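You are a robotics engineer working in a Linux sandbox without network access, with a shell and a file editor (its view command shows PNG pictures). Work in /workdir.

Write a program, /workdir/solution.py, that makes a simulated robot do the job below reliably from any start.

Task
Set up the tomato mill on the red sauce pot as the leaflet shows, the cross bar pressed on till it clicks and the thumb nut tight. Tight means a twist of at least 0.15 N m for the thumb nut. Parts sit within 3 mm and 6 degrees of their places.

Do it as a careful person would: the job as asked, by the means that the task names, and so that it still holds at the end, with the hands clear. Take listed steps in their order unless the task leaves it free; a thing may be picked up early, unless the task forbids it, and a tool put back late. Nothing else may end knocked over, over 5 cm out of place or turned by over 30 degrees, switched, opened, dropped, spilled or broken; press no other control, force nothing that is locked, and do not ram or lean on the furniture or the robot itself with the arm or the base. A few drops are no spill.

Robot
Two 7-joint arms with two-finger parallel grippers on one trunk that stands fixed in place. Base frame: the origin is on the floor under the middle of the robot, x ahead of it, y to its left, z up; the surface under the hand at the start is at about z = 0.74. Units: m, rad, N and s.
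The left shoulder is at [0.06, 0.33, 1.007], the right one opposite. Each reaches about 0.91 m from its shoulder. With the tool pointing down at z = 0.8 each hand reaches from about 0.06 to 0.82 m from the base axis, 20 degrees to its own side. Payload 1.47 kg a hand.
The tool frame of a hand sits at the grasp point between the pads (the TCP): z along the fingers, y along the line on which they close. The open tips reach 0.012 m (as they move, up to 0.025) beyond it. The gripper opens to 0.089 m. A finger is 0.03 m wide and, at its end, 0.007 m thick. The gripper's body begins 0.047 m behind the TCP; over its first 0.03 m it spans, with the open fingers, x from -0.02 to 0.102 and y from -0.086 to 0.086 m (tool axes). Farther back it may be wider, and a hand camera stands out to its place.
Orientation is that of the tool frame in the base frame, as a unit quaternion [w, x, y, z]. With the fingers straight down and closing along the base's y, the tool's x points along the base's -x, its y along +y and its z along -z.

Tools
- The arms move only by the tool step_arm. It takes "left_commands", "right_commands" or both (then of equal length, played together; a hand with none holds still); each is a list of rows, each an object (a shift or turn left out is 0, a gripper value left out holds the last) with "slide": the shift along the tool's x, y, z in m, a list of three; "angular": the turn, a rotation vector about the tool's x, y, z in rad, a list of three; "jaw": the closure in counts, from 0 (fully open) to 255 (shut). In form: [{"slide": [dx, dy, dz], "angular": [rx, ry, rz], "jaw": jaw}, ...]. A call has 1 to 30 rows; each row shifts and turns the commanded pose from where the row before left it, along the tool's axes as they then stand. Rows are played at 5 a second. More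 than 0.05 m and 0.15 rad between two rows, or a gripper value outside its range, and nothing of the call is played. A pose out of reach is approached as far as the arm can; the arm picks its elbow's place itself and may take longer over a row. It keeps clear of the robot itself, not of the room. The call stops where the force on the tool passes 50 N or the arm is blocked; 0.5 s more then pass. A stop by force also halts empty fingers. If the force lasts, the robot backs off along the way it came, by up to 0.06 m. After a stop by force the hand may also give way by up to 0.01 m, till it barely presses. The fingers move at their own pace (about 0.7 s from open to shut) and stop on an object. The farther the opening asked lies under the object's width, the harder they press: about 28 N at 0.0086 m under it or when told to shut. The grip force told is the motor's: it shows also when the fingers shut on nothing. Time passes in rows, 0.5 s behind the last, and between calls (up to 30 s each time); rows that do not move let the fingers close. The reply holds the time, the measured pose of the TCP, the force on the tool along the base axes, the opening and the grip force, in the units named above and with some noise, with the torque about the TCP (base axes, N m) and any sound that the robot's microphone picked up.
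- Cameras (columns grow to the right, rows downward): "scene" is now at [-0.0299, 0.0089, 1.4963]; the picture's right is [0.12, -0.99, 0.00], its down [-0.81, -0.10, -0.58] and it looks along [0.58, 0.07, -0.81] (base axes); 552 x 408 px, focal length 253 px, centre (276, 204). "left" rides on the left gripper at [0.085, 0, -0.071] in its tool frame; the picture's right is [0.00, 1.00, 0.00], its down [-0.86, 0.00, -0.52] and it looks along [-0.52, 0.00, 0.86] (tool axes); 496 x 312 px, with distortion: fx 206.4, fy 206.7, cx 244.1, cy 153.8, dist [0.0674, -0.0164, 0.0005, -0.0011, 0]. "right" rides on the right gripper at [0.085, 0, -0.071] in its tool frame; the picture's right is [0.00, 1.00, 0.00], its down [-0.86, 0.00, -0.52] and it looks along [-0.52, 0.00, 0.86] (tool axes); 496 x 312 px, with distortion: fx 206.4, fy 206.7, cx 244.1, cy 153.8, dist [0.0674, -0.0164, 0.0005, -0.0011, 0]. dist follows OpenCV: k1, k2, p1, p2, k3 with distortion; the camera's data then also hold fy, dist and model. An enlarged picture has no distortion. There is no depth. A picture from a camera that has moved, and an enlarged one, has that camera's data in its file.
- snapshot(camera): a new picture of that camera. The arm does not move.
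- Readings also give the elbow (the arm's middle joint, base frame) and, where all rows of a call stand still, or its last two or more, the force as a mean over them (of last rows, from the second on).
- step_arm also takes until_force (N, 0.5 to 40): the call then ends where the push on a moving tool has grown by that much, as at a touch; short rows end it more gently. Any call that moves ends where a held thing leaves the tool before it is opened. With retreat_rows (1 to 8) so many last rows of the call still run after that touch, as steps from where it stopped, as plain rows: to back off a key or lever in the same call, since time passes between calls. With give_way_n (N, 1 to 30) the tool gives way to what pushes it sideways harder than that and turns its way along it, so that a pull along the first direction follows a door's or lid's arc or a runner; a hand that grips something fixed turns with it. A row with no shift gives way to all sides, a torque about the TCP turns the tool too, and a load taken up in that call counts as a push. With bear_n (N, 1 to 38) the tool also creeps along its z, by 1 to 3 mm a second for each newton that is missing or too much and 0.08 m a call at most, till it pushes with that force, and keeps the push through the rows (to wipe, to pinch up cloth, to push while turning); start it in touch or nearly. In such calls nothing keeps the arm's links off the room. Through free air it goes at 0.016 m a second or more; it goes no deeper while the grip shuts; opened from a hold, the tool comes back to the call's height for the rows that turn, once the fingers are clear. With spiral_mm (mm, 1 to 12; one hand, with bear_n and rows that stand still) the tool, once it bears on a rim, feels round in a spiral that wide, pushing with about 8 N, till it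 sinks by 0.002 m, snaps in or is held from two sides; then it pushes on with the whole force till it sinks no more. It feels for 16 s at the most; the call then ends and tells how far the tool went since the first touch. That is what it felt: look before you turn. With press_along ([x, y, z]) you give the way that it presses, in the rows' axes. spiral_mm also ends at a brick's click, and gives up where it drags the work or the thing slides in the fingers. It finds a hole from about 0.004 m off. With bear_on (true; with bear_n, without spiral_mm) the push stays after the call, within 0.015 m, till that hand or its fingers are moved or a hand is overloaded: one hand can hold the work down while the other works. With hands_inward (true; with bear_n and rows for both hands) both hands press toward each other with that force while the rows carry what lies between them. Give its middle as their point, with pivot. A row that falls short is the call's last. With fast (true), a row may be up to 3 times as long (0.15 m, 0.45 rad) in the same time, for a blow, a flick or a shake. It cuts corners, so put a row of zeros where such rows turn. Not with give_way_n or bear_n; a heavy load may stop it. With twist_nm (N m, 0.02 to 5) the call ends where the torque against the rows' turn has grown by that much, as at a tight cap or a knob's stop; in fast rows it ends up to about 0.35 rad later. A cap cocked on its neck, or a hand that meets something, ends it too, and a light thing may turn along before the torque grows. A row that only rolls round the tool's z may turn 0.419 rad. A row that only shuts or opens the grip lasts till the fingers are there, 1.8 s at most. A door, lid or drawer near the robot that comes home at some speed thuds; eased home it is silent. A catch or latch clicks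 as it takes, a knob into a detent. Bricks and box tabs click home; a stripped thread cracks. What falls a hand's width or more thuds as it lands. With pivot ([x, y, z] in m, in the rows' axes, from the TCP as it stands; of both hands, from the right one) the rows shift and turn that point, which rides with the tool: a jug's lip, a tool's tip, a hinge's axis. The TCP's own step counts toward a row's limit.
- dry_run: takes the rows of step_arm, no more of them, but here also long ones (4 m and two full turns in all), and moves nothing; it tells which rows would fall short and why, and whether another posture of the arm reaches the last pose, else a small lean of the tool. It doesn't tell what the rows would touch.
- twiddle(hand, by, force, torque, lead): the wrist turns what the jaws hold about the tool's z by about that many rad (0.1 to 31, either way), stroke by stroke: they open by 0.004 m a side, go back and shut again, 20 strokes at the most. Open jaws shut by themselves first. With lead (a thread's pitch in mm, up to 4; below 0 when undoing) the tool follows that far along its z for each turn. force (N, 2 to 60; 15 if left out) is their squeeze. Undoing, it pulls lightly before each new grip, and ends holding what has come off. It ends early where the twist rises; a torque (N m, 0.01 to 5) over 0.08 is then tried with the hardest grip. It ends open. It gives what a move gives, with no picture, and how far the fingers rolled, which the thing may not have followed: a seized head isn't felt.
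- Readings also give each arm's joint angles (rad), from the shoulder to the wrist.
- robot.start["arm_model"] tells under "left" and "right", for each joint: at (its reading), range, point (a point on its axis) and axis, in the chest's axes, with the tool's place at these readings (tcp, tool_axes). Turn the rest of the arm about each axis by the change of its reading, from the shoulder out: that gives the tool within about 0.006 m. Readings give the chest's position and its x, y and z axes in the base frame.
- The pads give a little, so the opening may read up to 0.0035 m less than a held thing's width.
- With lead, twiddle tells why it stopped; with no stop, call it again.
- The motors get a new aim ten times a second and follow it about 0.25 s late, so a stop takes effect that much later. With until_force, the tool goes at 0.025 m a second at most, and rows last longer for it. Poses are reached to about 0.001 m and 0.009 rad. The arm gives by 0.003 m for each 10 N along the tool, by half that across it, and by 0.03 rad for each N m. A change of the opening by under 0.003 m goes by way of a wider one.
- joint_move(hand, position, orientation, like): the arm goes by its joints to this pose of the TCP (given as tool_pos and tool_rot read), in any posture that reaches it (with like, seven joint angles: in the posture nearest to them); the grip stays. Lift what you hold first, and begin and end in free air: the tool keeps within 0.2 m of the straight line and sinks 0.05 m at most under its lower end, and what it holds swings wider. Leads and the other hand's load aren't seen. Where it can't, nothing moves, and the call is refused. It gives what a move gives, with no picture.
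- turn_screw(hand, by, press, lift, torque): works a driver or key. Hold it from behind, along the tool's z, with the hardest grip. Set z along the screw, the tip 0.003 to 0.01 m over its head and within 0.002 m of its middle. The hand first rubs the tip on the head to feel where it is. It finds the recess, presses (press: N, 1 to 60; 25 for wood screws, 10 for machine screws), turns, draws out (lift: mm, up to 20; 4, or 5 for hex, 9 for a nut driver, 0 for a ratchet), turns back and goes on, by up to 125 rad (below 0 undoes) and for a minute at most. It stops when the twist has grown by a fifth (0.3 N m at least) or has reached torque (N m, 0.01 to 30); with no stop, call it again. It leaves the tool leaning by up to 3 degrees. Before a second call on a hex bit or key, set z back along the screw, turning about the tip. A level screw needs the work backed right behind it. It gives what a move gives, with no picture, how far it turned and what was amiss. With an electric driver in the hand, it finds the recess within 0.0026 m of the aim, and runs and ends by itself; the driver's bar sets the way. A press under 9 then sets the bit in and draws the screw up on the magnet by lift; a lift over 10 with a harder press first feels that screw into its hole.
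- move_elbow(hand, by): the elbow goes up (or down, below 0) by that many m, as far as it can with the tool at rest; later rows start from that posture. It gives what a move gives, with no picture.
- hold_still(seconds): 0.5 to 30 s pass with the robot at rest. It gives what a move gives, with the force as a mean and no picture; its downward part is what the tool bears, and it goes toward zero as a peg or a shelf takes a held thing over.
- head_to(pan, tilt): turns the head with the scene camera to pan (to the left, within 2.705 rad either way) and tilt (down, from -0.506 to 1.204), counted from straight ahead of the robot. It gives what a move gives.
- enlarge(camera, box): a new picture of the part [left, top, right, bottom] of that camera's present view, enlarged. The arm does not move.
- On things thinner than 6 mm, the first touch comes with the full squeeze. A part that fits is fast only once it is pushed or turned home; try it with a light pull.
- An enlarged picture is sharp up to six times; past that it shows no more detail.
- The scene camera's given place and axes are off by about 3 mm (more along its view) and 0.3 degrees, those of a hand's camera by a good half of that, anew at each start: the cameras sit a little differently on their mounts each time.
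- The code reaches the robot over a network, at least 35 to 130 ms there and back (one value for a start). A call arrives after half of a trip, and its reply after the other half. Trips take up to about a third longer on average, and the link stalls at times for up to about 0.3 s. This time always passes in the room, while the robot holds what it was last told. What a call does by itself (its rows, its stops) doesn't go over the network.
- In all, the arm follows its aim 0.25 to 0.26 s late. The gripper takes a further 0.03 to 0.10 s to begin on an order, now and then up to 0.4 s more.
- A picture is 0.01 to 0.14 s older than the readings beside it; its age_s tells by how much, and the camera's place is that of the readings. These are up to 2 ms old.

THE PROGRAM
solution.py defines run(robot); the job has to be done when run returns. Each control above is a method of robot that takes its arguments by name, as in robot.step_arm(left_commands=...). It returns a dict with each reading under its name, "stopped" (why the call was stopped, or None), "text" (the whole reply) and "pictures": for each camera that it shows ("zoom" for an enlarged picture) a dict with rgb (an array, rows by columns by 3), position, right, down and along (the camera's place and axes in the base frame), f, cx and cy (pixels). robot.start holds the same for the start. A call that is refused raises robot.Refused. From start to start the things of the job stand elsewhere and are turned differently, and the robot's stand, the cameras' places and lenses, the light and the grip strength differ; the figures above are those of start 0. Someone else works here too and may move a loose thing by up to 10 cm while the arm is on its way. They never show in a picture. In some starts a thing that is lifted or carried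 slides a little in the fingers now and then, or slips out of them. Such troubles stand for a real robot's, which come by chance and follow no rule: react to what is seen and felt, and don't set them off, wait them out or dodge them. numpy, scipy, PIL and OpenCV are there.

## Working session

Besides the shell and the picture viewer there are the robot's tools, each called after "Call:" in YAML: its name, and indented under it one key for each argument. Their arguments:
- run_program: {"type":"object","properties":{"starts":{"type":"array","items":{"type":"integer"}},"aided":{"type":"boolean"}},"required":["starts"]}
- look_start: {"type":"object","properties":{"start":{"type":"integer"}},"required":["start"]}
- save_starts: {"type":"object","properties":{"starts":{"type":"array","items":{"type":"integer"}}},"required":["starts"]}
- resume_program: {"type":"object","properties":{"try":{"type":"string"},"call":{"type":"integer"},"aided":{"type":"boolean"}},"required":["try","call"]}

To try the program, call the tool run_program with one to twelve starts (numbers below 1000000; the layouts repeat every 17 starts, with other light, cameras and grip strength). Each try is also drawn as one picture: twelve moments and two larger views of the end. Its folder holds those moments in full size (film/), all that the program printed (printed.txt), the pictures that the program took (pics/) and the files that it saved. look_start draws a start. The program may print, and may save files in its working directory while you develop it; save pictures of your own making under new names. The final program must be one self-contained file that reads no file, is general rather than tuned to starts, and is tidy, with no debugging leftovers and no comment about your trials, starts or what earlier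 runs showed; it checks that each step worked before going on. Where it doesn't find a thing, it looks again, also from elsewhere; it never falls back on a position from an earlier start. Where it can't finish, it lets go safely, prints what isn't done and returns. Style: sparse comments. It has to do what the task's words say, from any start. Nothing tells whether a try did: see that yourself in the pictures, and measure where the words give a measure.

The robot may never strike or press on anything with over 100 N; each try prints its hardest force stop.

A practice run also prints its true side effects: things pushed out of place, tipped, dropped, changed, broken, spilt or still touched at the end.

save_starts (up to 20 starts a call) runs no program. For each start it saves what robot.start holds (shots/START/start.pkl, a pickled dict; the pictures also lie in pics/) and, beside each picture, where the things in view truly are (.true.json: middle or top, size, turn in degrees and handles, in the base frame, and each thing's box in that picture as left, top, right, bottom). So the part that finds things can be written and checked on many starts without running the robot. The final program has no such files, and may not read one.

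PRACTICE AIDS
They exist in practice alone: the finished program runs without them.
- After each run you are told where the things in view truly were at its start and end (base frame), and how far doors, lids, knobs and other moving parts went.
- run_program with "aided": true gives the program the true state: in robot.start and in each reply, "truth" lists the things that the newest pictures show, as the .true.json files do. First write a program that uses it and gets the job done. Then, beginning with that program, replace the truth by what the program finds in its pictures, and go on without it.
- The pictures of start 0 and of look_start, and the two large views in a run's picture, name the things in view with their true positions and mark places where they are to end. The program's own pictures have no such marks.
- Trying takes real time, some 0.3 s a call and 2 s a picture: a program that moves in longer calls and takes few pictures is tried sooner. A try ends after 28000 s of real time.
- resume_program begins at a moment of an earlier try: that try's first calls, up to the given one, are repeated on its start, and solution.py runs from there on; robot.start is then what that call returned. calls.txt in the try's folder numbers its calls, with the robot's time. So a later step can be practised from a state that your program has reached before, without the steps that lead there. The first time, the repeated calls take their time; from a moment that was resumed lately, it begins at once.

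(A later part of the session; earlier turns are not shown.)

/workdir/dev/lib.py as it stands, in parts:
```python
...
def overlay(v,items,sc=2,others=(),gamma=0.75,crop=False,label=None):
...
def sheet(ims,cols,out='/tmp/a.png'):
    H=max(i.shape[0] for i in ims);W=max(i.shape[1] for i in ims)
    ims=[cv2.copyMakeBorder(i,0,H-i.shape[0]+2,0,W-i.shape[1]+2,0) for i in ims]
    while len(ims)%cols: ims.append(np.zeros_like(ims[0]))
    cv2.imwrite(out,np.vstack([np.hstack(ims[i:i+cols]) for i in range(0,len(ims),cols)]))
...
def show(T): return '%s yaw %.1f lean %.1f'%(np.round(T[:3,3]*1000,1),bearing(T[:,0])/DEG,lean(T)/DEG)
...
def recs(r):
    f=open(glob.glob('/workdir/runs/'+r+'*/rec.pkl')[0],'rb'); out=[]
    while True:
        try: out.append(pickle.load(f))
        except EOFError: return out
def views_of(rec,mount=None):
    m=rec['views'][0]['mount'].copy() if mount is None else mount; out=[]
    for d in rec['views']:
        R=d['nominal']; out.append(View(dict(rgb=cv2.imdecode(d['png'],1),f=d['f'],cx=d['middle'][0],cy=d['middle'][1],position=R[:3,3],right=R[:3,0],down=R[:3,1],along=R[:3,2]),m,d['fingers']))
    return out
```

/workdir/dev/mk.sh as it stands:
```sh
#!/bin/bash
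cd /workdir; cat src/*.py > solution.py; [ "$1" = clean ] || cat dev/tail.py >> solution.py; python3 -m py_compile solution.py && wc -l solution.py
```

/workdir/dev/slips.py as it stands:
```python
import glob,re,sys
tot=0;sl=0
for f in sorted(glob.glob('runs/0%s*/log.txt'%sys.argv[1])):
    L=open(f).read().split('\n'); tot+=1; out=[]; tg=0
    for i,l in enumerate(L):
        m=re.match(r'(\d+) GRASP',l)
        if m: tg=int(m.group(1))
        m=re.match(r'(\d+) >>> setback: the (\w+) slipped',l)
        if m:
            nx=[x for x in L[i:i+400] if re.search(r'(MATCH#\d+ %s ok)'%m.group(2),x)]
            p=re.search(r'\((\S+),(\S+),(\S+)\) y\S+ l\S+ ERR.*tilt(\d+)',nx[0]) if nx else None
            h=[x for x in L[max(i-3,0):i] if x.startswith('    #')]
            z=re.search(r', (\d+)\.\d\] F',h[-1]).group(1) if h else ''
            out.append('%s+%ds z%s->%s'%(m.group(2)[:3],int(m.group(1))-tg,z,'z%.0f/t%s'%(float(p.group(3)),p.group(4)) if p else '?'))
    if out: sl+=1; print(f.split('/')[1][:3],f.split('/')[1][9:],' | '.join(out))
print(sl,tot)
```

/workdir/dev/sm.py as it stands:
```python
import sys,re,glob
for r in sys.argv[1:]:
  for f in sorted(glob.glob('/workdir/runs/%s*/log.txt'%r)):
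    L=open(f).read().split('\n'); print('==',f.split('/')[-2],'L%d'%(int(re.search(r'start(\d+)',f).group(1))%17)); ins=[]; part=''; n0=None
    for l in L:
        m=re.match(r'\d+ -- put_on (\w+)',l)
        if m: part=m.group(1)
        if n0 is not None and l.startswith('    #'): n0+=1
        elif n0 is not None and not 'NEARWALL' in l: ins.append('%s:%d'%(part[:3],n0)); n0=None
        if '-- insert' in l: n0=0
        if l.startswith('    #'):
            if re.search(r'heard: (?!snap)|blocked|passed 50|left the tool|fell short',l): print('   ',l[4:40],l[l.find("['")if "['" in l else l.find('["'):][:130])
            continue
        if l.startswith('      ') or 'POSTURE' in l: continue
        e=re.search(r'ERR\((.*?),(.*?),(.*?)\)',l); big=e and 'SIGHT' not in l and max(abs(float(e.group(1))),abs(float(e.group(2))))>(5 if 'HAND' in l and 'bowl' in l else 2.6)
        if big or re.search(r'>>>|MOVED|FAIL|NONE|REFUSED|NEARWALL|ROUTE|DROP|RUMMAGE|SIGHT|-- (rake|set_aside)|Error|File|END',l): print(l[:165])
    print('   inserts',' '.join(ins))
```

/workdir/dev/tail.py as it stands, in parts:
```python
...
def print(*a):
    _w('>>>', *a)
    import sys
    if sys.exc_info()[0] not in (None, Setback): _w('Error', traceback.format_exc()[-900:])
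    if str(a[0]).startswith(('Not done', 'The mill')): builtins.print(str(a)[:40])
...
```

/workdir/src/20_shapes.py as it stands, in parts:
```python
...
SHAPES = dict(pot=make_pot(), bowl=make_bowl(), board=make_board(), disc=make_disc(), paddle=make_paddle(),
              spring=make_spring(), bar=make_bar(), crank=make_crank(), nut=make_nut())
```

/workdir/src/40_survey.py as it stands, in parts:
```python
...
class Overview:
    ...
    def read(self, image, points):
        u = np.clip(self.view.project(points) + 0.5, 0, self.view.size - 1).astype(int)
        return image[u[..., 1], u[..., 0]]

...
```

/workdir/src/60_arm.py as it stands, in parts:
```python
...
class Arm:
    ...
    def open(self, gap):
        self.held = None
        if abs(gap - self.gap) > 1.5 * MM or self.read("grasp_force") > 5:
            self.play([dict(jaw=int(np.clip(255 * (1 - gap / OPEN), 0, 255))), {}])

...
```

View /workdir/runs/038_start222/film.png

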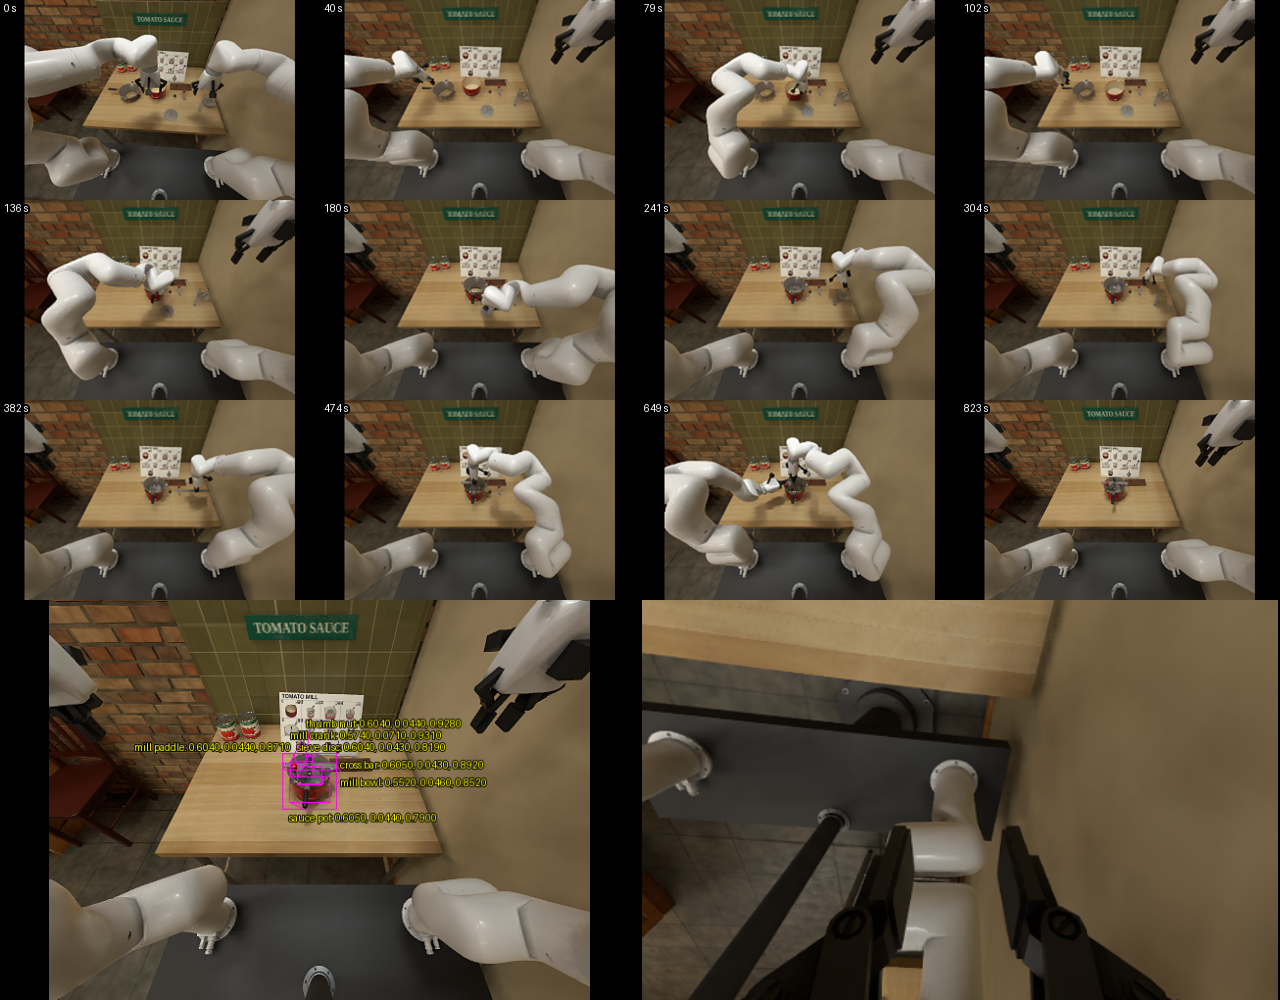

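```bash
cd /workdir; dev/mk.sh; python3 dev/slips.py '[23]' | tail -30 | cut -c1-160
```

```text
2069 solution.py
026 50 bow+7s z949->z740/t0
027 35 bar+5s z970->z746/t3
027 40 bar+2s z796->z740/t0
030 37 bow+2s z842->z740/t0
030 43 bar+18s z1188->z740/t0
031 37 dis+6s z1009->z740/t0 | bar+8s z1009->z764/t128
032 55 bow+12s z951->z740/t0 | dis+3s z798->z740/t0 | dis+6s z950->z740/t0 | cra+8s z1010->z751/t86 | cra+6s z832->z751/t86
032 56 dis+6s z1009->z746/t6
032 59 bow+3s z841->z740/t0
032 63 cra+4s z910->z750/t86
037 210 bow+2s z842->z740/t0 | bar+2s z798->z740/t0
037 213 cra+4s z950->z740/t0 | cra+6s z962->z740/t0
038 224 bar+3s z799->z740/t0
13 65
```

Call:
run_program:
  starts: [240,241,242,243,244,245,246,247,248,249,250,251]
  aided: true

```text
start 240: the program ran to its end; ended at 943 s after 580 calls; force stops 0; side effects: none; picture: runs/040_start240/film.png
truly, at the start (base frame, m): sauce pot middle [0.61, 0.08, 0.79], turned 0.0 degrees; mill bowl middle [0.629, 0.387, 0.788], turned -48.0 degrees; sieve disc middle [0.551, -0.104, 0.751], turned 21.0 degrees; mill paddle middle [0.654, -0.38, 0.8], turned -128.0 degrees; coil spring middle [0.781, -0.213, 0.757], turned -88.0 degrees; mill crank middle [0.5, -0.256, 0.765], turned 111.0 degrees; cross bar middle [0.49, -0.361, 0.744], turned 0.0 degrees; thumb nut middle [0.585, -0.258, 0.75], turned 55.0 degrees
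truly, at the end (base frame, m): sauce pot middle [0.625, 0.027, 0.79], turned 0.0 degrees; mill bowl middle [0.573, 0.026, 0.852], turned 90.0 degrees; sieve disc middle [0.626, 0.026, 0.819], turned -42.0 degrees; mill paddle middle [0.626, 0.026, 0.871], turned -80.0 degrees; coil spring middle [0.626, 0.027, 0.871], turned -74.0 degrees; mill crank middle [0.614, 0.066, 0.931], turned 107.0 degrees; cross bar middle [0.625, 0.026, 0.892], turned 90.0 degrees; thumb nut middle [0.626, 0.027, 0.928], turned -58.0 degrees
('The mill is set up.',)

start 241: the program ran to its end; ended at 843 s after 461 calls; force stops 0; side effects: none; picture: runs/040_start241/film.png
truly, at the start (base frame, m): sauce pot middle [0.616, 0.065, 0.79], turned -3.0 degrees; mill bowl middle [0.673, 0.363, 0.788], turned -55.0 degrees; sieve disc middle [0.528, -0.174, 0.751], turned 13.0 degrees; mill paddle middle [0.648, -0.401, 0.8], turned -93.0 degrees; coil spring middle [0.73, -0.092, 0.757], turned 43.0 degrees; mill crank middle [0.424, -0.035, 0.765], turned 85.0 degrees; cross bar middle [0.632, -0.466, 0.744], turned -16.0 degrees; thumb nut middle [0.782, -0.338, 0.75], turned -44.0 degrees; drying board middle [0.678, -0.233, 0.754], turned -88.0 degrees
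truly, at the end (base frame, m): sauce pot middle [0.598, 0.055, 0.79], turned -2.0 degrees; mill bowl middle [0.544, 0.056, 0.852], turned 88.0 degrees; sieve disc middle [0.597, 0.054, 0.819], turned 31.0 degrees; mill paddle middle [0.597, 0.054, 0.871], turned 41.0 degrees; coil spring middle [0.596, 0.055, 0.871], turned 167.0 degrees; mill crank middle [0.565, 0.083, 0.93], turned 137.0 degrees; cross bar middle [0.597, 0.054, 0.892], turned -92.0 degrees; thumb nut middle [0.595, 0.055, 0.928], turned -41.0 degrees
('The mill is set up.',)

start 242: the program ran to its end; ended at 1264 s after 1070 calls; force stops 0; side effects: none; picture: runs/040_start242/film.png
truly, at the start (base frame, m): sauce pot middle [0.579, 0.031, 0.79], turned 1.0 degrees; mill bowl middle [0.474, 0.352, 0.788], turned 25.0 degrees; sieve disc middle [0.442, -0.164, 0.751], turned -44.0 degrees; mill paddle middle [0.582, -0.494, 0.801], turned 22.0 degrees; coil spring middle [0.726, -0.334, 0.757], turned -17.0 degrees; mill crank middle [0.464, -0.32, 0.765], turned 56.0 degrees; cross bar middle [0.527, -0.424, 0.744], turned -14.0 degrees; thumb nut middle [0.36, -0.021, 0.75], turned -124.0 degrees; drying board middle [0.635, -0.235, 0.754], turned -90.0 degrees
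truly, at the end (base frame, m): sauce pot middle [0.579, 0.031, 0.79], turned 1.0 degrees; mill bowl middle [0.526, 0.032, 0.852], turned 90.0 degrees; sieve disc middle [0.577, 0.032, 0.819], turned -25.0 degrees; mill paddle middle [0.577, 0.032, 0.871], turned 75.0 degrees; coil spring middle [0.577, 0.032, 0.871], turned 32.0 degrees; mill crank middle [0.464, -0.319, 0.765], turned 56.0 degrees; cross bar middle [0.52, -0.377, 0.75], turned 1.0 degrees; thumb nut middle [0.36, -0.021, 0.75], turned -124.0 degrees
('Not done: fit the bar, fit the crank,

start 243: the program ran to its end; ended at 859 s after 470 calls; force stops 0; side effects: none; picture: runs/040_start243/film.png
truly, at the start (base frame, m): sauce pot middle [0.63, 0.08, 0.79], turned -7.0 degrees; mill bowl middle [0.503, 0.406, 0.788], turned 28.0 degrees; sieve disc middle [0.421, -0.124, 0.751], turned 177.0 degrees; mill paddle middle [0.598, -0.361, 0.801], turned -143.0 degrees; coil spring middle [0.603, -0.064, 0.757], turned -97.0 degrees; mill crank middle [0.565, -0.135, 0.765], turned 155.0 degrees; cross bar middle [0.568, -0.406, 0.744], turned -33.0 degrees; thumb nut middle [0.465, -0.229, 0.75], turned -76.0 degrees; drying board middle [0.685, -0.185, 0.754], turned -90.0 degrees
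truly, at the end (base frame, m): sauce pot middle [0.527, 0.149, 0.79], turned -9.0 degrees; mill bowl middle [0.476, 0.158, 0.852], turned 81.0 degrees; sieve disc middle [0.529, 0.149, 0.819], turned -165.0 degrees; mill paddle middle [0.528, 0.15, 0.872], turned -136.0 degrees; coil spring middle [0.528, 0.151, 0.871], turned -135.0 degrees; mill crank middle [0.495, 0.177, 0.93], turned 140.0 degrees; cross bar middle [0.528, 0.15, 0.892], turned -99.0 degrees; thumb nut middle [0.527, 0.151, 0.928], turned 144.0 degrees
('The mill is set up.',)

start 244: the program ran to its end; ended at 871 s after 467 calls; force stops 0; side effects: none; picture: runs/040_start244/film.png
truly, at the start (base frame, m): sauce pot middle [0.554, -0.029, 0.79], turned -1.0 degrees; mill bowl middle [0.503, 0.296, 0.788], turned -123.0 degrees; sieve disc middle [0.489, -0.217, 0.751], turned -33.0 degrees; mill paddle middle [0.625, -0.427, 0.8], turned -166.0 degrees; coil spring middle [0.676, -0.145, 0.757], turned 6.0 degrees; mill crank middle [0.476, -0.414, 0.765], turned -113.0 degrees; cross bar middle [0.537, -0.542, 0.744], turned 179.0 degrees; thumb nut middle [0.286, -0.394, 0.75], turned 163.0 degrees; drying board middle [0.649, -0.289, 0.754], turned -96.0 degrees; tomato mill leaflet middle [0.839, 0.022, 0.873], turned -93.0 degrees
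truly, at the end (base frame, m): sauce pot middle [0.554, -0.029, 0.79], turned -1.0 degrees; mill bowl middle [0.503, -0.028, 0.852], turned 89.0 degrees; sieve disc middle [0.556, -0.029, 0.819], turned -9.0 degrees; mill paddle middle [0.555, -0.028, 0.872], turned 41.0 degrees; coil spring middle [0.554, -0.028, 0.871], turned -128.0 degrees; mill crank middle [0.523, 0.0, 0.93], turned 138.0 degrees; cross bar middle [0.555, -0.029, 0.892], turned -91.0 degrees; thumb nut middle [0.554, -0.028, 0.928], turned -85.0 degrees
('The mill is set up.',)

start 245: the program ran to its end; ended at 795 s after 457 calls; force stops 0; side effects: none; picture: runs/040_start245/film.png
truly, at the start (base frame, m): sauce pot middle [0.571, 0.041, 0.79], turned -4.0 degrees; mill bowl middle [0.661, 0.352, 0.788], turned -50.0 degrees; sieve disc middle [0.367, -0.194, 0.751], turned 66.0 degrees; mill paddle middle [0.344, -0.374, 0.801], turned -60.0 degrees; coil spring middle [0.528, -0.086, 0.757], turned -158.0 degrees; mill crank middle [0.697, -0.436, 0.765], turned 138.0 degrees; cross bar middle [0.487, -0.386, 0.744], turned 10.0 degrees; thumb nut middle [0.805, -0.044, 0.75], turned -125.0 degrees
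truly, at the end (base frame, m): sauce pot middle [0.571, 0.041, 0.79], turned -4.0 degrees; mill bowl middle [0.518, 0.044, 0.852], turned 86.0 degrees; sieve disc middle [0.571, 0.039, 0.819], turned 71.0 degrees; mill paddle middle [0.57, 0.04, 0.871], turned -49.0 degrees; coil spring middle [0.569, 0.04, 0.871], turned -171.0 degrees; mill crank middle [0.539, 0.069, 0.93], turned 138.0 degrees; cross bar middle [0.571, 0.04, 0.892], turned 86.0 degrees; thumb nut middle [0.57, 0.041, 0.928], turned 136.0 degrees
('The mill is set up.',)

start 246: the program ran to its end; ended at 888 s after 490 calls; force stops 0; side effects: none; picture: runs/040_start246/film.png
truly, at the start (base frame, m): sauce pot middle [0.56, 0.08, 0.79], turned 0.0 degrees; mill bowl middle [0.568, 0.362, 0.788], turned 107.0 degrees; sieve disc middle [0.321, -0.035, 0.751], turned 87.0 degrees; mill paddle middle [0.714, -0.102, 0.8], turned -87.0 degrees; coil spring middle [0.585, -0.319, 0.748], turned 6.0 degrees; mill crank middle [0.376, -0.43, 0.765], turned 156.0 degrees; cross bar middle [0.527, -0.352, 0.744], turned 1.0 degrees; thumb nut middle [0.331, -0.206, 0.75], turned -146.0 degrees; drying board middle [0.619, -0.193, 0.754], turned -95.0 degrees
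truly, at the end (base frame, m): sauce pot middle [0.56, 0.08, 0.79], turned 0.0 degrees; mill bowl middle [0.507, 0.08, 0.852], turned 90.0 degrees; sieve disc middle [0.561, 0.08, 0.819], turned 131.0 degrees; mill paddle middle [0.56, 0.08, 0.872], turned -136.0 degrees; coil spring middle [0.559, 0.081, 0.871], turned -118.0 degrees; mill crank middle [0.527, 0.108, 0.93], turned 140.0 degrees; cross bar middle [0.56, 0.08, 0.892], turned -90.0 degrees; thumb nut middle [0.559, 0.081, 0.928], turned 43.0 degrees
('The mill is set up.',)

start 247: the program ran to its end; ended at 918 s after 492 calls; force stops 0; side effects: none; picture: runs/040_start247/film.png
truly, at the start (base frame, m): sauce pot middle [0.686, -0.107, 0.79], turned -5.0 degrees; mill bowl middle [0.691, 0.161, 0.788], turned -84.0 degrees; sieve disc middle [0.564, -0.305, 0.751], turned -16.0 degrees; mill paddle middle [0.724, -0.577, 0.8], turned 94.0 degrees; coil spring middle [0.546, -0.56, 0.757], turned -168.0 degrees; mill crank middle [0.61, -0.458, 0.765], turned -108.0 degrees; cross bar middle [0.579, -0.619, 0.744], turned -9.0 degrees; thumb nut middle [0.724, -0.241, 0.75], turned -67.0 degrees
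truly, at the end (base frame, m): sauce pot middle [0.686, -0.107, 0.79], turned -5.0 degrees; mill bowl middle [0.634, -0.102, 0.852], turned 84.0 degrees; sieve disc middle [0.688, -0.107, 0.819], turned 37.0 degrees; mill paddle middle [0.686, -0.107, 0.872], turned 38.0 degrees; coil spring middle [0.686, -0.107, 0.871], turned 128.0 degrees; mill crank middle [0.656, -0.077, 0.93], turned 134.0 degrees; cross bar middle [0.686, -0.108, 0.892], turned 84.0 degrees; thumb nut middle [0.684, -0.107, 0.928], turned 0.0 degrees
('The mill is set up.',)

start 248: the program ran to its end; ended at 771 s after 420 calls; force stops 0; side effects: none; picture: runs/040_start248/film.png
truly, at the start (base frame, m): sauce pot middle [0.459, 0.029, 0.79], turned -171.0 degrees; mill bowl middle [0.608, 0.337, 0.788], turned -67.0 degrees; sieve disc middle [0.368, -0.165, 0.751], turned 103.0 degrees; mill paddle middle [0.731, -0.277, 0.801], turned -147.0 degrees; coil spring middle [0.527, -0.545, 0.757], turned 64.0 degrees; mill crank middle [0.411, -0.334, 0.765], turned -161.0 degrees; cross bar middle [0.359, -0.451, 0.744], turned 171.0 degrees; thumb nut middle [0.497, -0.255, 0.75], turned -174.0 degrees; drying board middle [0.635, -0.258, 0.754], turned -71.0 degrees
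truly, at the end (base frame, m): sauce pot middle [0.459, 0.029, 0.79], turned -171.0 degrees; mill bowl middle [0.408, 0.02, 0.852], turned 99.0 degrees; sieve disc middle [0.461, 0.028, 0.819], turned 109.0 degrees; mill paddle middle [0.46, 0.029, 0.872], turned 133.0 degrees; coil spring middle [0.46, 0.029, 0.871], turned 24.0 degrees; mill crank middle [0.428, 0.056, 0.93], turned 139.0 degrees; cross bar middle [0.46, 0.028, 0.892], turned -81.0 degrees; thumb nut middle [0.459, 0.029, 0.928], turned 16.0 degrees
('The mill is set up.',)

start 249: the program ran to its end; ended at 733 s after 400 calls; force stops 0; side effects: none; picture: runs/040_start249/film.png
truly, at the start (base frame, m): sauce pot middle [0.548, 0.032, 0.79], turned -176.0 degrees; mill bowl middle [0.615, 0.402, 0.788], turned 109.0 degrees; sieve disc middle [0.471, -0.175, 0.751], turned 63.0 degrees; mill paddle middle [0.773, -0.405, 0.8], turned -79.0 degrees; coil spring middle [0.703, -0.241, 0.748], turned 86.0 degrees; mill crank middle [0.474, -0.343, 0.765], turned 6.0 degrees; cross bar middle [0.558, -0.444, 0.744], turned 2.0 degrees; thumb nut middle [0.675, -0.303, 0.75], turned 163.0 degrees
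truly, at the end (base frame, m): sauce pot middle [0.548, 0.032, 0.79], turned -176.0 degrees; mill bowl middle [0.495, 0.028, 0.852], turned 93.0 degrees; sieve disc middle [0.548, 0.03, 0.819], turned 92.0 degrees; mill paddle middle [0.547, 0.031, 0.871], turned 41.0 degrees; coil spring middle [0.547, 0.031, 0.871], turned 106.0 degrees; mill crank middle [0.516, 0.06, 0.93], turned 138.0 degrees; cross bar middle [0.548, 0.031, 0.892], turned 93.0 degrees; thumb nut middle [0.546, 0.032, 0.928], turned 179.0 degrees
('The mill is set up.',)

start 250: the program ran to its end; ended at 818 s after 423 calls; force stops 0; side effects: none; picture: runs/040_start250/film.png
truly, at the start (base frame, m): sauce pot middle [0.725, 0.113, 0.79], turned 180.0 degrees; mill bowl middle [0.557, 0.397, 0.788], turned -67.0 degrees; sieve disc middle [0.475, -0.065, 0.751], turned -133.0 degrees; mill paddle middle [0.814, -0.062, 0.801], turned -151.0 degrees; coil spring middle [0.698, -0.289, 0.748], turned -1.0 degrees; mill crank middle [0.505, -0.22, 0.765], turned 0.0 degrees; cross bar middle [0.646, -0.32, 0.744], turned -4.0 degrees; thumb nut middle [0.574, -0.38, 0.75], turned -8.0 degrees
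truly, at the end (base frame, m): sauce pot middle [0.576, 0.081, 0.79], turned 179.0 degrees; mill bowl middle [0.524, 0.081, 0.852], turned 89.0 degrees; sieve disc middle [0.577, 0.08, 0.819], turned -131.0 degrees; mill paddle middle [0.576, 0.08, 0.871], turned 40.0 degrees; coil spring middle [0.576, 0.081, 0.871], turned 123.0 degrees; mill crank middle [0.545, 0.109, 0.93], turned 136.0 degrees; cross bar middle [0.576, 0.079, 0.892], turned 89.0 degrees; thumb nut middle [0.575, 0.08, 0.928], turned 96.0 degrees
('The mill is set up.',)

start 251: the program ran to its end; ended at 917 s after 483 calls; force stops 0; side effects: none; picture: runs/040_start251/film.png
truly, at the start (base frame, m): sauce pot middle [0.65, -0.028, 0.79], turned -95.0 degrees; mill bowl middle [0.562, 0.316, 0.788], turned -136.0 degrees; sieve disc middle [0.359, -0.106, 0.751], turned -16.0 degrees; mill paddle middle [0.493, -0.52, 0.8], turned -80.0 degrees; coil spring middle [0.657, -0.312, 0.769], turned -106.0 degrees; mill crank middle [0.486, -0.255, 0.765], turned -158.0 degrees; cross bar middle [0.345, -0.396, 0.744], turned -9.0 degrees; thumb nut middle [0.478, -0.091, 0.75], turned -143.0 degrees; drying board middle [0.654, -0.313, 0.754], turned -123.0 degrees
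truly, at the end (base frame, m): sauce pot middle [0.65, -0.028, 0.79], turned -95.0 degrees; mill bowl middle [0.654, 0.024, 0.852], turned -5.0 degrees; sieve disc middle [0.651, -0.027, 0.819], turned 71.0 degrees; mill paddle middle [0.65, -0.028, 0.872], turned -141.0 degrees; coil spring middle [0.65, -0.028, 0.871], turned 134.0 degrees; mill crank middle [0.619, 0.001, 0.93], turned 136.0 degrees; cross bar middle [0.65, -0.028, 0.892], turned -5.0 degrees; thumb nut middle [0.649, -0.027, 0.928], turned -10.0 degrees
('The mill is set up.',)
```

```bash
cd /workdir; python3 dev/sm.py 040 | grep -v -E 'NONE|looking further|END cpu|is set up' | cut -c1-150 | head -90
```

```text
== 040_start240 L2
72 >>> setback: the hand met something on its way to the pot
89 MATCH#5 pot FAIL [0.1  0.05] (600.7,80.2,740.0) y48.7 l0.0 ERR(-24.3,53.1,-0.0) dy48.7 tilt0 cpu1 
92 SIGHT#6 pot ['(637.0,28.1,740.0) y-180.0 l0.0ERR(12.0,1.2,-0.0) dy0.0 tilt0'] cpu1
206 -- set_aside call 118
548 BASE#57 bowl MOVED [0.69] (625.2,28.8,804.3) y179.8 l0.7 ERR(0.9,0.4,-0.3) dy-0.2 tilt0 gap 22.0
888 >>> setback: the bar has been moved
   inserts bow:14 dis:11 pad:17 spr:41 bar:68 bar:22 cra:21 nut:13
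== 040_start241 L3
360 -- set_aside call 235
360 REFUSED joint_move it found no way there; nothing moved
517 BASE#57 bowl MOVED [0.78] (595.6,54.9,804.2) y178.2 l0.2 ERR(-1.3,1.8,0.3) dy0.2 tilt0 gap 25.2
   inserts bow:13 dis:11 pad:16 spr:39 bar:32 cra:20 nut:29
== 040_start242 L4
331 -- set_aside call 222
    #223 joint_move r t333.6 p[410.0, -2 ['stopped (right hand): the held thing left the tool; the commanded pose is now the measured one']
334 >>> setback: the bar slipped out of the hand
341 MATCH#36 bar ok [0.46 0.74] (444.2,-385.8,752.2) y-179.1 l4.7 ERR(-74.8,-6.5,10.0) dy-0.1 tilt32 cpu1 
353 >>> setback: the bar has been moved
363 MATCH#39 bar FAIL [0.44 0.22] (538.3,-378.3,747.8) y-179.3 l7.1 ERR(19.5,1.1,0.6) dy-0.3 tilt32 cpu1 
367 SIGHT#40 bar ['(519.8,-372.5,752.1) y2.7 l91.8ERR(0.9,2.5,-5.1) dy1.7 tilt32', '(479.9,-373.4,752.1) y1.3 l91.8ERR(-39.0,1.6,-0.4) dy0.3 tilt32', 
379 MATCH#41 bar FAIL [0.37 0.37] (521.5,-379.4,746.1) y-0.7 l14.3 ERR(2.7,-1.3,-2.6) dy-1.7 tilt32 cpu4 
389 MATCH#42 bar ok [0.4  0.51] (548.3,-380.2,740.0) y0.8 l0.0 ERR(29.3,-1.2,-0.1) dy-0.2 tilt32 cpu3 
398 MATCH#43 bar FAIL [0.5  0.36] (523.1,-381.1,743.2) y0.9 l11.4 ERR(4.2,-2.9,0.8) dy-0.1 tilt32 cpu1 
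405 MATCH#44 bar FAIL [0.42 0.29] (573.4,-378.4,747.9) y2.5 l8.5 ERR(54.2,0.0,0.0) dy1.5 tilt32 cpu1 
417 RUMMAGE#45 bar 3809 [0.61 0.08 0.06] (684.1,-25.9,874.4) y81.5 l143.2 ERR(162.7,353.1,108.1) dy80.5 tilt32 cpu53
458 RUMMAGE#46 bar 729 [0.15 0.57 0.12] (695.9,-46.8,874.0) y-90.4 l44.1 ERR(179.6,332.0,119.7) dy88.6 tilt32 cpu36
458 MATCH#47 bar FAIL [0.15 0.56 0.13] (695.7,-46.7,874.2) y-90.4 l44.1 ERR(179.5,332.1,120.0) dy88.6 tilt32 cpu1 [-0.3 -0.2  1.4  0.8  1.3  1.6]
495 SIGHT#48 bar ['(518.7,-372.4,752.2) y1.4 l93.4ERR(-0.2,2.6,-1.0) dy0.4 tilt32', '(517.6,-380.0,740.0) y1.2 l0.0ERR(-1.4,-1.0,-0.0) dy0.2 tilt32', 
704 >>> setback: the bar does not go into its place
705 -- set_aside call 521
735 MATCH#61 bar FAIL [0.45 0.29] (519.3,-378.6,739.9) y0.6 l0.0 ERR(-0.7,1.4,-0.1) dy-0.4 tilt30 cpu1 
740 SIGHT#62 bar ['(520.7,-373.2,752.3) y2.5 l93.1ERR(0.9,2.8,-5.2) dy1.5 tilt30', '(524.6,-380.5,740.0) y1.2 l0.0ERR(4.6,-0.5,-0.0) dy0.2 tilt30', '(
751 MATCH#63 bar FAIL [0.51 0.27] (520.1,-381.8,740.0) y2.4 l0.0 ERR(0.1,-1.8,-0.0) dy1.4 tilt30 cpu4 
762 MATCH#64 bar FAIL [0.47 0.42] (521.2,-380.1,745.0) y-0.1 l17.3 ERR(1.3,-1.3,-1.8) dy-1.1 tilt30 cpu1 
976 >>> setback: the bar does not go into its place
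977 -- set_aside call 791
1010 MATCH#78 bar FAIL [0.46 0.24] (521.0,-380.6,740.0) y2.5 l0.0 ERR(-0.0,-1.6,-0.0) dy1.5 tilt32 cpu1 
1014 SIGHT#79 bar ['(521.6,-372.0,752.2) y2.2 l92.0ERR(0.8,3.0,-4.3) dy1.2 tilt32', '(481.3,-372.8,752.1) y0.9 l91.9ERR(-39.6,2.2,-0.6) dy-0.1 tilt32'
1025 MATCH#80 bar FAIL [0.37 0.37] (521.4,-379.5,745.9) y-0.5 l11.9 ERR(0.6,-1.3,-0.7) dy-1.5 tilt32 cpu4 
1044 MATCH#82 bar FAIL [0.39 0.36] (520.3,-377.2,739.9) y0.5 l0.0 ERR(-0.7,1.8,-0.1) dy-0.5 tilt32 cpu1 
1249 >>> setback: the bar does not go into its place
1250 -- set_aside call 1064
1264 >>> Not done: fit the bar, fit the crank, fit the nut, tighten the nut, centre the mill
   inserts bow:14 dis:11 pad:17 spr:39 bar:63 bar:140 bar:62 bar:140 bar:60 bar:144
== 040_start243 L5
78 MATCH#3 pot FAIL [0.08 0.04] (573.9,61.1,740.0) y-117.0 l0.0 ERR(46.8,-87.9,0.0) dy72.0 tilt0 cpu1 
82 SIGHT#4 pot ['(530.4,151.0,740.0) y171.0 l0.1ERR(3.4,2.0,-0.1) dy-0.0 tilt0'] cpu1
379 -- set_aside call 256
406 -- set_aside call 271
   inserts bow:14 dis:10 pad:17 spr:39 bar:22 cra:19 nut:13
== 040_start244 L6
91 ROUTE#7 cpu8 cost 2 stops 3 held bowl from (502.9,243.8,842.7) y-151.4 l155.1 to (472.6,16.3,941.9) y58.6 l152.4
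373 -- rake bar call 245
414 -- set_aside call 263
   inserts bow:14 dis:11 pad:17 spr:39 bar:22 cra:19 nut:13
== 040_start245 L7
299 >>> setback: the spring does not sit in its place
323 RUMMAGE#36 spring 729 [0.56 0.56] (562.7,46.6,852.4) y6.9 l25.9 ERR(-3.0,2.5,-5.1) dy0.0 tilt0 cpu24
427 -- set_aside call 293
   inserts bow:13 dis:11 pad:17 spr:36 bar:29 cra:19 nut:30
== 040_start246 L8
107 ROUTE#9 cpu0 cost 104 stops 2 held None from (300.0,-310.0,1300.0) y5.7 l180.0 to (542.4,58.3,1064.0) y29.4 l160.0
254 >>> setback: the hand met something on its way to the spring
364 -- set_aside call 245
465 -- set_aside call 316
878 ROUTE#77 cpu1 cost 106 stops 2 held None from (465.5,-45.8,925.3) y-82.8 l140.0 to (300.0,-310.0,1300.0) y5.7 l180.0
   inserts bow:13 dis:14 pad:17 spr:39 bar:22 cra:19 nut:13
== 040_start247 L9
77 -- set_aside call 37
214 >>> setback: the disc does not sit in its place
234 RUMMAGE#22 disc 729 [0.2 0.2] (677.3,-113.9,789.4) y-175.4 l55.6 ERR(-12.5,-14.5,-66.4) dy0.0 tilt0 cpu18
394 -- set_aside call 253
   inserts bow:14 dis:10 pad:17 spr:39 bar:34 cra:19 nut:14
== 040_start248 L10
   inserts bow:14 dis:10 pad:16 spr:40 bar:35 cra:18 nut:13
== 040_start249 L11
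322 -- set_aside call 226
   inserts bow:13 dis:11 pad:17 spr:38 bar:23 cra:19 nut:13
== 040_start250 L12
   inserts bow:13 dis:11 pad:16 spr:39 bar:22 cra:18 nut:14
== 040_start251 L13
    #38 joint_move l t83.1 p[579.3, 379. ['stopped (left hand): the held thing left the tool; the commanded pose is now the measured one']
83 >>> setback: the bowl slipped out of the hand
    #39 step_arm l t83.9 p[579.2, 380.0, ['stopped in row 1 (left hand): the held thing left the tool; the commanded pose is now the measured one']
90 MATCH#5 bowl FAIL [0.08 0.05] (528.8,364.4,740.0) y-34.0 l0.0 ERR(-54.2,-28.7,0.1) dy22.0 tilt0 cpu3 
97 SIGHT#6 bowl ['(578.7,387.9,740.0) y-55.8 l0.1ERR(-4.2,-5.2,0.0) dy0.2 tilt0', '(578.4,387.7,739.9) y139.0 l0.1ERR(-4.5,-5.4,0.1) dy-165.0 tilt0'] 
267 >>> setback: the disc does not sit in its place
288 RUMMAGE#27 disc 729 [0.41 0.3 ] (650.4,-23.5,787.6) y88.5 l20.4 ERR(-0.1,0.6,-40.6) dy0.0 tilt0 cpu21
581 >>> setback: the hand did not get hold of the nut
```

```bash
cd /workdir; f=runs/040_start246/log.txt; n=$(grep -n 'met something' $f | head -1 | cut -d: -f1); sed -n "$((n-9)),$((n+16))p" $f | cut -c1-210 | grep -v joint_move; for r in 247 251; do f=runs/040_start$r/log.txt; grep -E 'disc' $f | grep -v '^    ' | cut -c1-150 | sed -n '3,14p'; done; grep -E '^(8[0-9][0-9]|9[0-9][0-9]) ' runs/040_start240/log.txt | cut -c1-150
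```

```text
243 MATCH#26 spring ok [0.52 0.54] (586.8,-336.1,748.8) y-173.6 l91.1 ERR(-0.1,-0.6,3.1) dy0.0 tilt90 cpu1 
243 PLAN spring  tilt 46 pitch 45 yaw -84 gap 31 q [ 0.43  0.57  0.    1.81 -0.82  1.22  2.37] cpu1
    #158 step_arm r t246.3 p[615.4, -306.5, 842.7] F[-1.1, -0.1, 0.0] M[0.03, 0.0, 0.01] gap 31.2 q3 0.01 
    #161 step_arm r t249.0 p[577.9, -254.7, 817.3] F[0.3, 0.0, -0.3] M[0.01, 0.02, 0.02] gap 31.2 q3 -0.03 
    #162 step_arm r t252.3 p[583.8, -296.5, 779.3] F[0.7, -1.5, 0.8] M[-0.04, 0.01, -0.01] gap 31.2 q3 -0.07 ["stopped in row 14 (right hand): the force on the tool changed by as much as was asked; the commande
    #163 step_arm r t253.8 p[582.7, -297.8, 777.6] F[-0.6, -0.3, 0.4] M[0.04, 0.04, -0.04] gap 31.2 q3 -0.07 ["stopped in row 4 (right hand): the force on the tool changed by as much as was asked; the commanded
254 GRASP#27 spring the hand met something on its way to the spring [0.49 0.54 0.54] (586.9,-336.3,749.1) y-174.4 l92.4 ERR(0.2,-0.8,2.6) dy0.0 tilt90 gap 31.2
254 >>> setback: the hand met something on its way to the spring
254 -- back_off call 163
    #164 step_arm r t258.0 p[582.5, -296.7, 908.1] F[-0.1, 0.0, 0.2] M[-0.01, 0.0, 0.03] gap 31.2 q3 -0.07 
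258 -- back_off call 164
258 -- install spring call 164
268 MATCH#28 spring ok [0.54 0.48] (582.6,-304.0,747.4) y4.5 l87.7 ERR(-1.0,-1.5,3.0) dy0.0 tilt90 cpu1 
268 PLAN spring  tilt 47 pitch 45 yaw -86 gap 31 q [ 0.44  0.61  0.    1.77 -0.81  1.26  2.39] cpu0
    #174 step_arm r t278.0 p[578.9, -256.3, 818.6] F[-0.6, 0.3, 0.2] M[0.01, 0.03, 0.01] gap 31.2 q3 0.01 
    #175 step_arm r t281.8 p[582.7, -306.6, 769.6] F[-0.5, 0.3, 0.3] M[0.02, -0.01, 0.03] gap 31.2 q3 -0.05 
    #176 step_arm r t283.0 p[582.6, -306.5, 769.6] F[-0.5, 0.1, -0.3] M[0.0, 0.0, -0.05] gap 17.0 q3 -0.04 
176 PLAN disc  tilt 0 pitch 0 yaw 92 gap 28 q [ 0.05  0.28  0.    2.08 -0.    0.79 -1.56] cpu0
186 GRASP#13 disc ok [0.84 0.73 0.77] (563.9,-305.0,740.1) y1.9 l0.0 ERR(-0.1,-0.0,0.1) dy0.0 tilt0 gap 13.9
188 HAND#14 disc ok [0.75, 0.75, 0.75, 0.75] d [ 0.4 -0.   0.1] [-0.  -0.1  0. ] (564.1,-304.3,769.7) y1.9 l0.1 ERR(0.0,-0.2,-0.4) dy0.0 tilt0 cpu0
188 -- put_on disc call 103
192 HAND#16 disc ok [0.6, 0.6, 0.6, 0.61] d [ 0.1 -0.2 -0.3] [ 0.1 -0.2 -0. ] (686.3,-107.8,913.4) y55.6 l0.2 ERR(-0.7,0.3,0.1) dy0.0 tilt0 cpu0
198 HAND#17 disc ok [0.72, 0.72, 0.72, 0.72] d [ 0.1 -0.1  0.3] [-0.1 -0.1 -0. ] (685.8,-107.5,818.5) y55.5 l0.5 ERR(-0.3,-0.4,0.0) dy0.0 tilt0 cpu0
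214 MATCH#18 disc ok [0.77 0.59] (686.6,-107.9,812.6) y53.8 l3.1 ERR(0.2,0.1,1.5) dy0.0 tilt0 cpu0 
214 >>> setback: the disc does not sit in its place
214 -- install disc call 125
234 RUMMAGE#22 disc 729 [0.2 0.2] (677.3,-113.9,789.4) y-175.4 l55.6 ERR(-12.5,-14.5,-66.4) dy0.0 tilt0 cpu18
234 MATCH#23 disc ok [0.41 0.51] (687.9,-108.3,812.4) y56.5 l3.3 ERR(0.5,0.3,1.0) dy0.0 tilt0 cpu0 
223 PLAN disc  tilt 0 pitch 0 yaw 36 gap 28 q [ 0.64 -0.1   0.    2.56 -0.    0.68  0.02] cpu0
234 GRASP#18 disc ok [0.84 0.84 0.77] (359.7,-106.1,740.1) y-1.9 l0.0 ERR(0.7,-0.1,0.1) dy0.0 tilt0 gap 14.1
236 HAND#19 disc ok [0.78, 0.78, 0.79, 0.79] d [-0.   0.3  0.1] [-0. -0.  0.] (360.4,-107.9,768.4) y-1.9 l0.0 ERR(0.4,0.1,0.4) dy0.0 tilt0 cpu0
236 -- put_on disc call 120
243 HAND#21 disc ok [0.6, 0.6, 0.59, 0.6] d [-0.1  0.   0.1] [ 0.  -0.2  0. ] (652.6,-27.1,912.8) y86.7 l0.3 ERR(0.6,-0.1,-0.5) dy0.0 tilt0 cpu0
249 HAND#22 disc ok [0.69, 0.69, 0.69, 0.69] d [-0.2  0.3  0.2] [-0.2 -0.1  0. ] (652.3,-26.5,817.7) y86.6 l0.3 ERR(0.3,0.6,0.4) dy0.0 tilt0 cpu0
267 MATCH#23 disc ok [0.79 0.51] (652.9,-26.3,812.3) y84.1 l3.0 ERR(0.5,0.5,1.3) dy0.0 tilt0 cpu0 
267 >>> setback: the disc does not sit in its place
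267 -- install disc call 144
288 RUMMAGE#27 disc 729 [0.41 0.3 ] (650.4,-23.5,787.6) y88.5 l20.4 ERR(-0.1,0.6,-40.6) dy0.0 tilt0 cpu21
288 MATCH#28 disc ok [0.48 0.56] (653.7,-27.8,810.1) y82.1 l1.1 ERR(0.5,-0.7,0.9) dy0.0 tilt0 cpu1 
827 MATCH#69 crank ok [0.81 0.72] (625.3,30.7,905.8) y107.6 l0.7 ERR(0.5,0.5,0.6) dy-0.4 tilt1 cpu1 
827 MATCH#70 nut ok [0.62 0.47] (625.0,29.8,918.1) y9.5 l2.4 ERR(-0.2,0.0,-0.2) dy0.0 tilt1 cpu0 
827 -- centre call 497
839 MATCH#71 pot ok [0.7  0.71 0.69] (625.6,27.0,740.1) y-179.7 l0.1 ERR(0.7,0.1,0.0) dy0.3 tilt0 cpu1 [-0.6  0.1  0.8 -1.8 -0.9  1.9]
839 MATCH#72 bowl ok [0.56 0.6  0.62] (623.3,30.0,804.7) y-179.5 l0.1 ERR(0.2,-0.0,0.7) dy-0.5 tilt0 cpu2 [-0.6  0.1  0.8 -1.8 -0.9  1.9]
839 MATCH#73 bar ok [0.49 0.68 0.84] (624.4,29.3,887.9) y90.3 l0.6 ERR(0.3,0.3,-0.6) dy0.3 tilt0 cpu1 [-0.6  0.1  0.8 -1.8 -0.9  1.9]
839 -- drag bar call 510
856 GRASP#74 bar ok [0.52 0.62 0.83 0.74] (624.5,29.3,888.0) y90.3 l0.8 ERR(0.4,0.3,-0.5) dy0.3 tilt0 gap 23.8
876 MATCH#75 pot ok [0.63 0.69 0.66] (626.0,27.2,740.0) y179.9 l0.0 ERR(1.0,0.2,-0.1) dy-0.1 tilt0 cpu1 [-0.6  0.1  0.8 -1.8 -0.9  1.9]
876 MATCH#76 bowl ok [0.55 0.61 0.61] (627.7,25.9,804.6) y-179.4 l0.2 ERR(0.6,-0.0,0.5) dy-0.4 tilt0 cpu2 [-0.6  0.1  0.8 -1.8 -0.9  1.9]
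876 MATCH#77 bar ok [0.58 0.64 0.82] (627.7,25.4,888.0) y90.5 l0.8 ERR(0.7,0.4,-0.2) dy-0.5 tilt0 cpu1 [-0.6  0.1  0.8 -1.8 -0.9  1.9]
876 -- drag bar call 536
888 GRASP#78 bar the bar has been moved [0.58 0.63 0.82 0.27] (627.7,25.5,887.9) y90.5 l0.8 ERR(0.6,0.5,-0.3) dy-0.5 tilt0 gap 40.4
888 >>> setback: the bar has been moved
888 -- back_off call 540
889 -- back_off call 541
889 -- centre call 541
900 MATCH#79 pot ok [0.64 0.63 0.47] (625.9,26.8,740.0) y179.9 l0.1 ERR(0.9,-0.1,-0.1) dy-0.1 tilt0 cpu1 [-0.6  0.1  0.8 -1.8 -0.9  1.9]
900 MATCH#80 bowl ok [0.56 0.64 0.62] (627.7,25.9,804.4) y-179.5 l0.2 ERR(0.6,-0.1,0.3) dy-0.5 tilt0 cpu2 [-0.6  0.1  0.8 -1.8 -0.9  1.9]
900 MATCH#81 bar ok [0.62 0.63 0.83] (627.7,25.5,887.9) y90.4 l0.8 ERR(0.7,0.5,-0.3) dy-0.6 tilt0 cpu1 [-0.6  0.1  0.8 -1.8 -0.9  1.9]
900 -- drag bar call 554
916 GRASP#82 bar ok [0.62 0.63 0.83 0.84] (627.7,25.5,887.9) y90.4 l0.8 ERR(0.7,0.5,-0.3) dy-0.6 tilt0 gap 23.9
935 MATCH#83 pot ok [0.3  0.52 0.69] (626.7,27.5,740.0) y-179.7 l0.0 ERR(1.7,0.6,-0.0) dy0.3 tilt0 cpu2 [-0.6  0.1  0.8 -1.8 -0.9  1.9]
935 MATCH#84 bowl ok [0.56 0.5  0.45] (625.8,27.3,805.1) y180.0 l0.7 ERR(0.4,1.1,0.6) dy-0.0 tilt0 cpu2 [-0.6  0.1  0.8 -1.8 -0.9  1.9]
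935 MATCH#85 bar ok [0.6  0.65 0.82] (625.7,25.8,887.9) y89.8 l0.8 ERR(0.7,-0.2,-0.4) dy-0.2 tilt0 cpu1 [-0.6  0.1  0.8 -1.8 -0.9  1.9]
943 >>> The mill is set up.
943 END cpu 151 rss 268 
```

```bash
cd /workdir; cat > /tmp/t.py <<'E'
exec(open('/workdir/dev/lib.py').read())
R=recs('040_start242'); ims=[]
for i in (41,49,50,51,52,53):
    rec=R[i]; print(i,rec['kind'],rec['name'],show(rec['T']))
    for v in views_of(rec)[:2 if rec['kind']=='match' and i in (41,50) else 1]: ims.append(overlay(v,[(SHAPES[rec['name']],rec['T'])],1,label=str(i)))
sheet(ims[:8],2)
E
rm -f /tmp/a.png; python3 /tmp/t.py;  grep -E '^(49|5[0-9]|7[0-3])[0-9] ' runs/040_start242/log.txt | cut -c1-150 | head -24; grep -E '^(32|33)[0-9] ' runs/040_start242/log.txt | cut -c1-150
```

```text
41 match bar [ 521.5 -379.4  746.1] yaw -0.7 lean 14.3
49 match bar [ 518.8 -378.8  740. ] yaw 1.1 lean 0.0
50 GRASP bar [ 518.8 -378.8  740. ] yaw 1.0 lean 0.0
51 hand bar [ 519.4 -378.6  769.6] yaw 1.2 lean 1.2
52 BASE bowl [578.9  32.3 803.5] yaw 179.7 lean 0.2
53 hand bar [578.3  33.7 955.6] yaw 89.6 lean 0.2
495 SIGHT#48 bar ['(518.7,-372.4,752.2) y1.4 l93.4ERR(-0.2,2.6,-1.0) dy0.4 tilt32', '(517.6,-380.0,740.0) y1.2 l0.0ERR(-1.4,-1.0,-0.0) dy0.2 tilt32', 
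504 MATCH#49 bar ok [0.65 0.53] (518.8,-378.8,740.0) y1.1 l0.0 ERR(-0.2,0.2,-0.0) dy0.1 tilt32 cpu5 
504 PLAN bar  tilt 0 pitch 0 yaw 1 gap 38 q [-0.11  0.16  0.    2.25 -0.    0.73 -0.12] cpu0
518 GRASP#50 bar ok [0.66 0.53 0.63] (518.8,-378.8,740.0) y1.0 l0.0 ERR(-0.2,0.2,-0.0) dy0.0 tilt32 gap 24.6
520 HAND#51 bar ok [0.56, 0.54, 0.53, 0.5] d [-0.  -0.5 -0. ] [ 0.1  1.2 -0.2] (519.4,-378.6,769.6) y1.2 l1.2 ERR(0.3,0.4,-2.7) dy0.2 tilt32 cpu0
520 -- put_on bar call 303
525 BASE#52 bowl ok [0.85] (578.9,32.3,803.5) y179.7 l0.2 ERR(1.0,0.3,-0.4) dy-0.3 tilt0 gap 24.6
525 HAND#53 bar ok [0.64, 0.64, 0.64, 0.65] d [-0.  -0.  -0.3] [ 0.  -0.2  0.3] (578.3,33.7,955.6) y89.6 l0.2 ERR(-0.7,0.7,2.2) dy-0.4 tilt32 cpu1
529 HAND#54 bar ok [0.65, 0.63, 0.64, 0.64] d [ 0.  -0.3 -0.2] [ 0.   0.1 -0.1] (579.4,33.7,935.7) y89.7 l0.2 ERR(-0.6,0.7,2.5) dy-0.3 tilt32 cpu0
531 -- insert call 311
583 BASE#55 bowl ok [0.85] (578.7,32.5,803.4) y179.7 l0.2 ERR(0.8,0.5,-0.6) dy-0.3 tilt0 gap 24.6
583 HAND#56 bar ok [0.64, 0.63, 0.63, 0.62] d [-0.   0.3 -0. ] [-0.  -0.4  0.1] (581.1,35.4,955.3) y89.6 l0.5 ERR(-0.9,0.4,2.2) dy-0.4 tilt33 cpu0
586 HAND#57 bar ok [0.65, 0.65, 0.65, 0.65] d [-0.  -0.  -0.3] [ 0. -0. -0.] (579.8,33.4,935.8) y89.6 l0.1 ERR(-1.2,0.4,1.7) dy-0.4 tilt33 cpu1
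589 -- insert call 380
704 >>> setback: the bar does not go into its place
704 -- back_off call 520
705 -- set_aside call 521
717 -- back_off call 526
717 -- install bar call 526
721 MATCH#58 bowl ok [0.72 0.6 ] (579.2,32.9,803.7) y179.8 l0.3 ERR(1.1,0.7,-0.4) dy-0.2 tilt0 cpu3 
729 MATCH#59 spring ok [0.65 0.58] (575.9,33.3,856.7) y99.9 l1.4 ERR(-0.8,1.4,2.4) dy0.0 tilt0 cpu0 
729 MATCH#60 paddle ok [0.73 0.76] (576.7,33.1,810.5) y90.6 l0.0 ERR(-0.2,1.1,-0.5) dy-0.4 tilt0 cpu1 
735 MATCH#61 bar FAIL [0.45 0.29] (519.3,-378.6,739.9) y0.6 l0.0 ERR(-0.7,1.4,-0.1) dy-0.4 tilt30 cpu1 
735 >>> the bar is not where it was expected: looking further
320 POSTURE [-0.2   0.04  0.    2.51 -0.05  0.33  0.1 ] [-0.03, 0.042, -0.164, 2.512, -0.03, 0.326, 0.086]
329 GRASP#35 bar ok [0.92 0.69 0.88] (527.0,-424.3,739.9) y165.6 l0.0 ERR(-0.0,-0.3,-0.2) dy-0.4 tilt0 gap 23.8
331 -- set_aside call 222
334 >>> setback: the bar slipped out of the hand
334 -- back_off call 223
335 -- back_off call 224
335 -- install bar call 224
```

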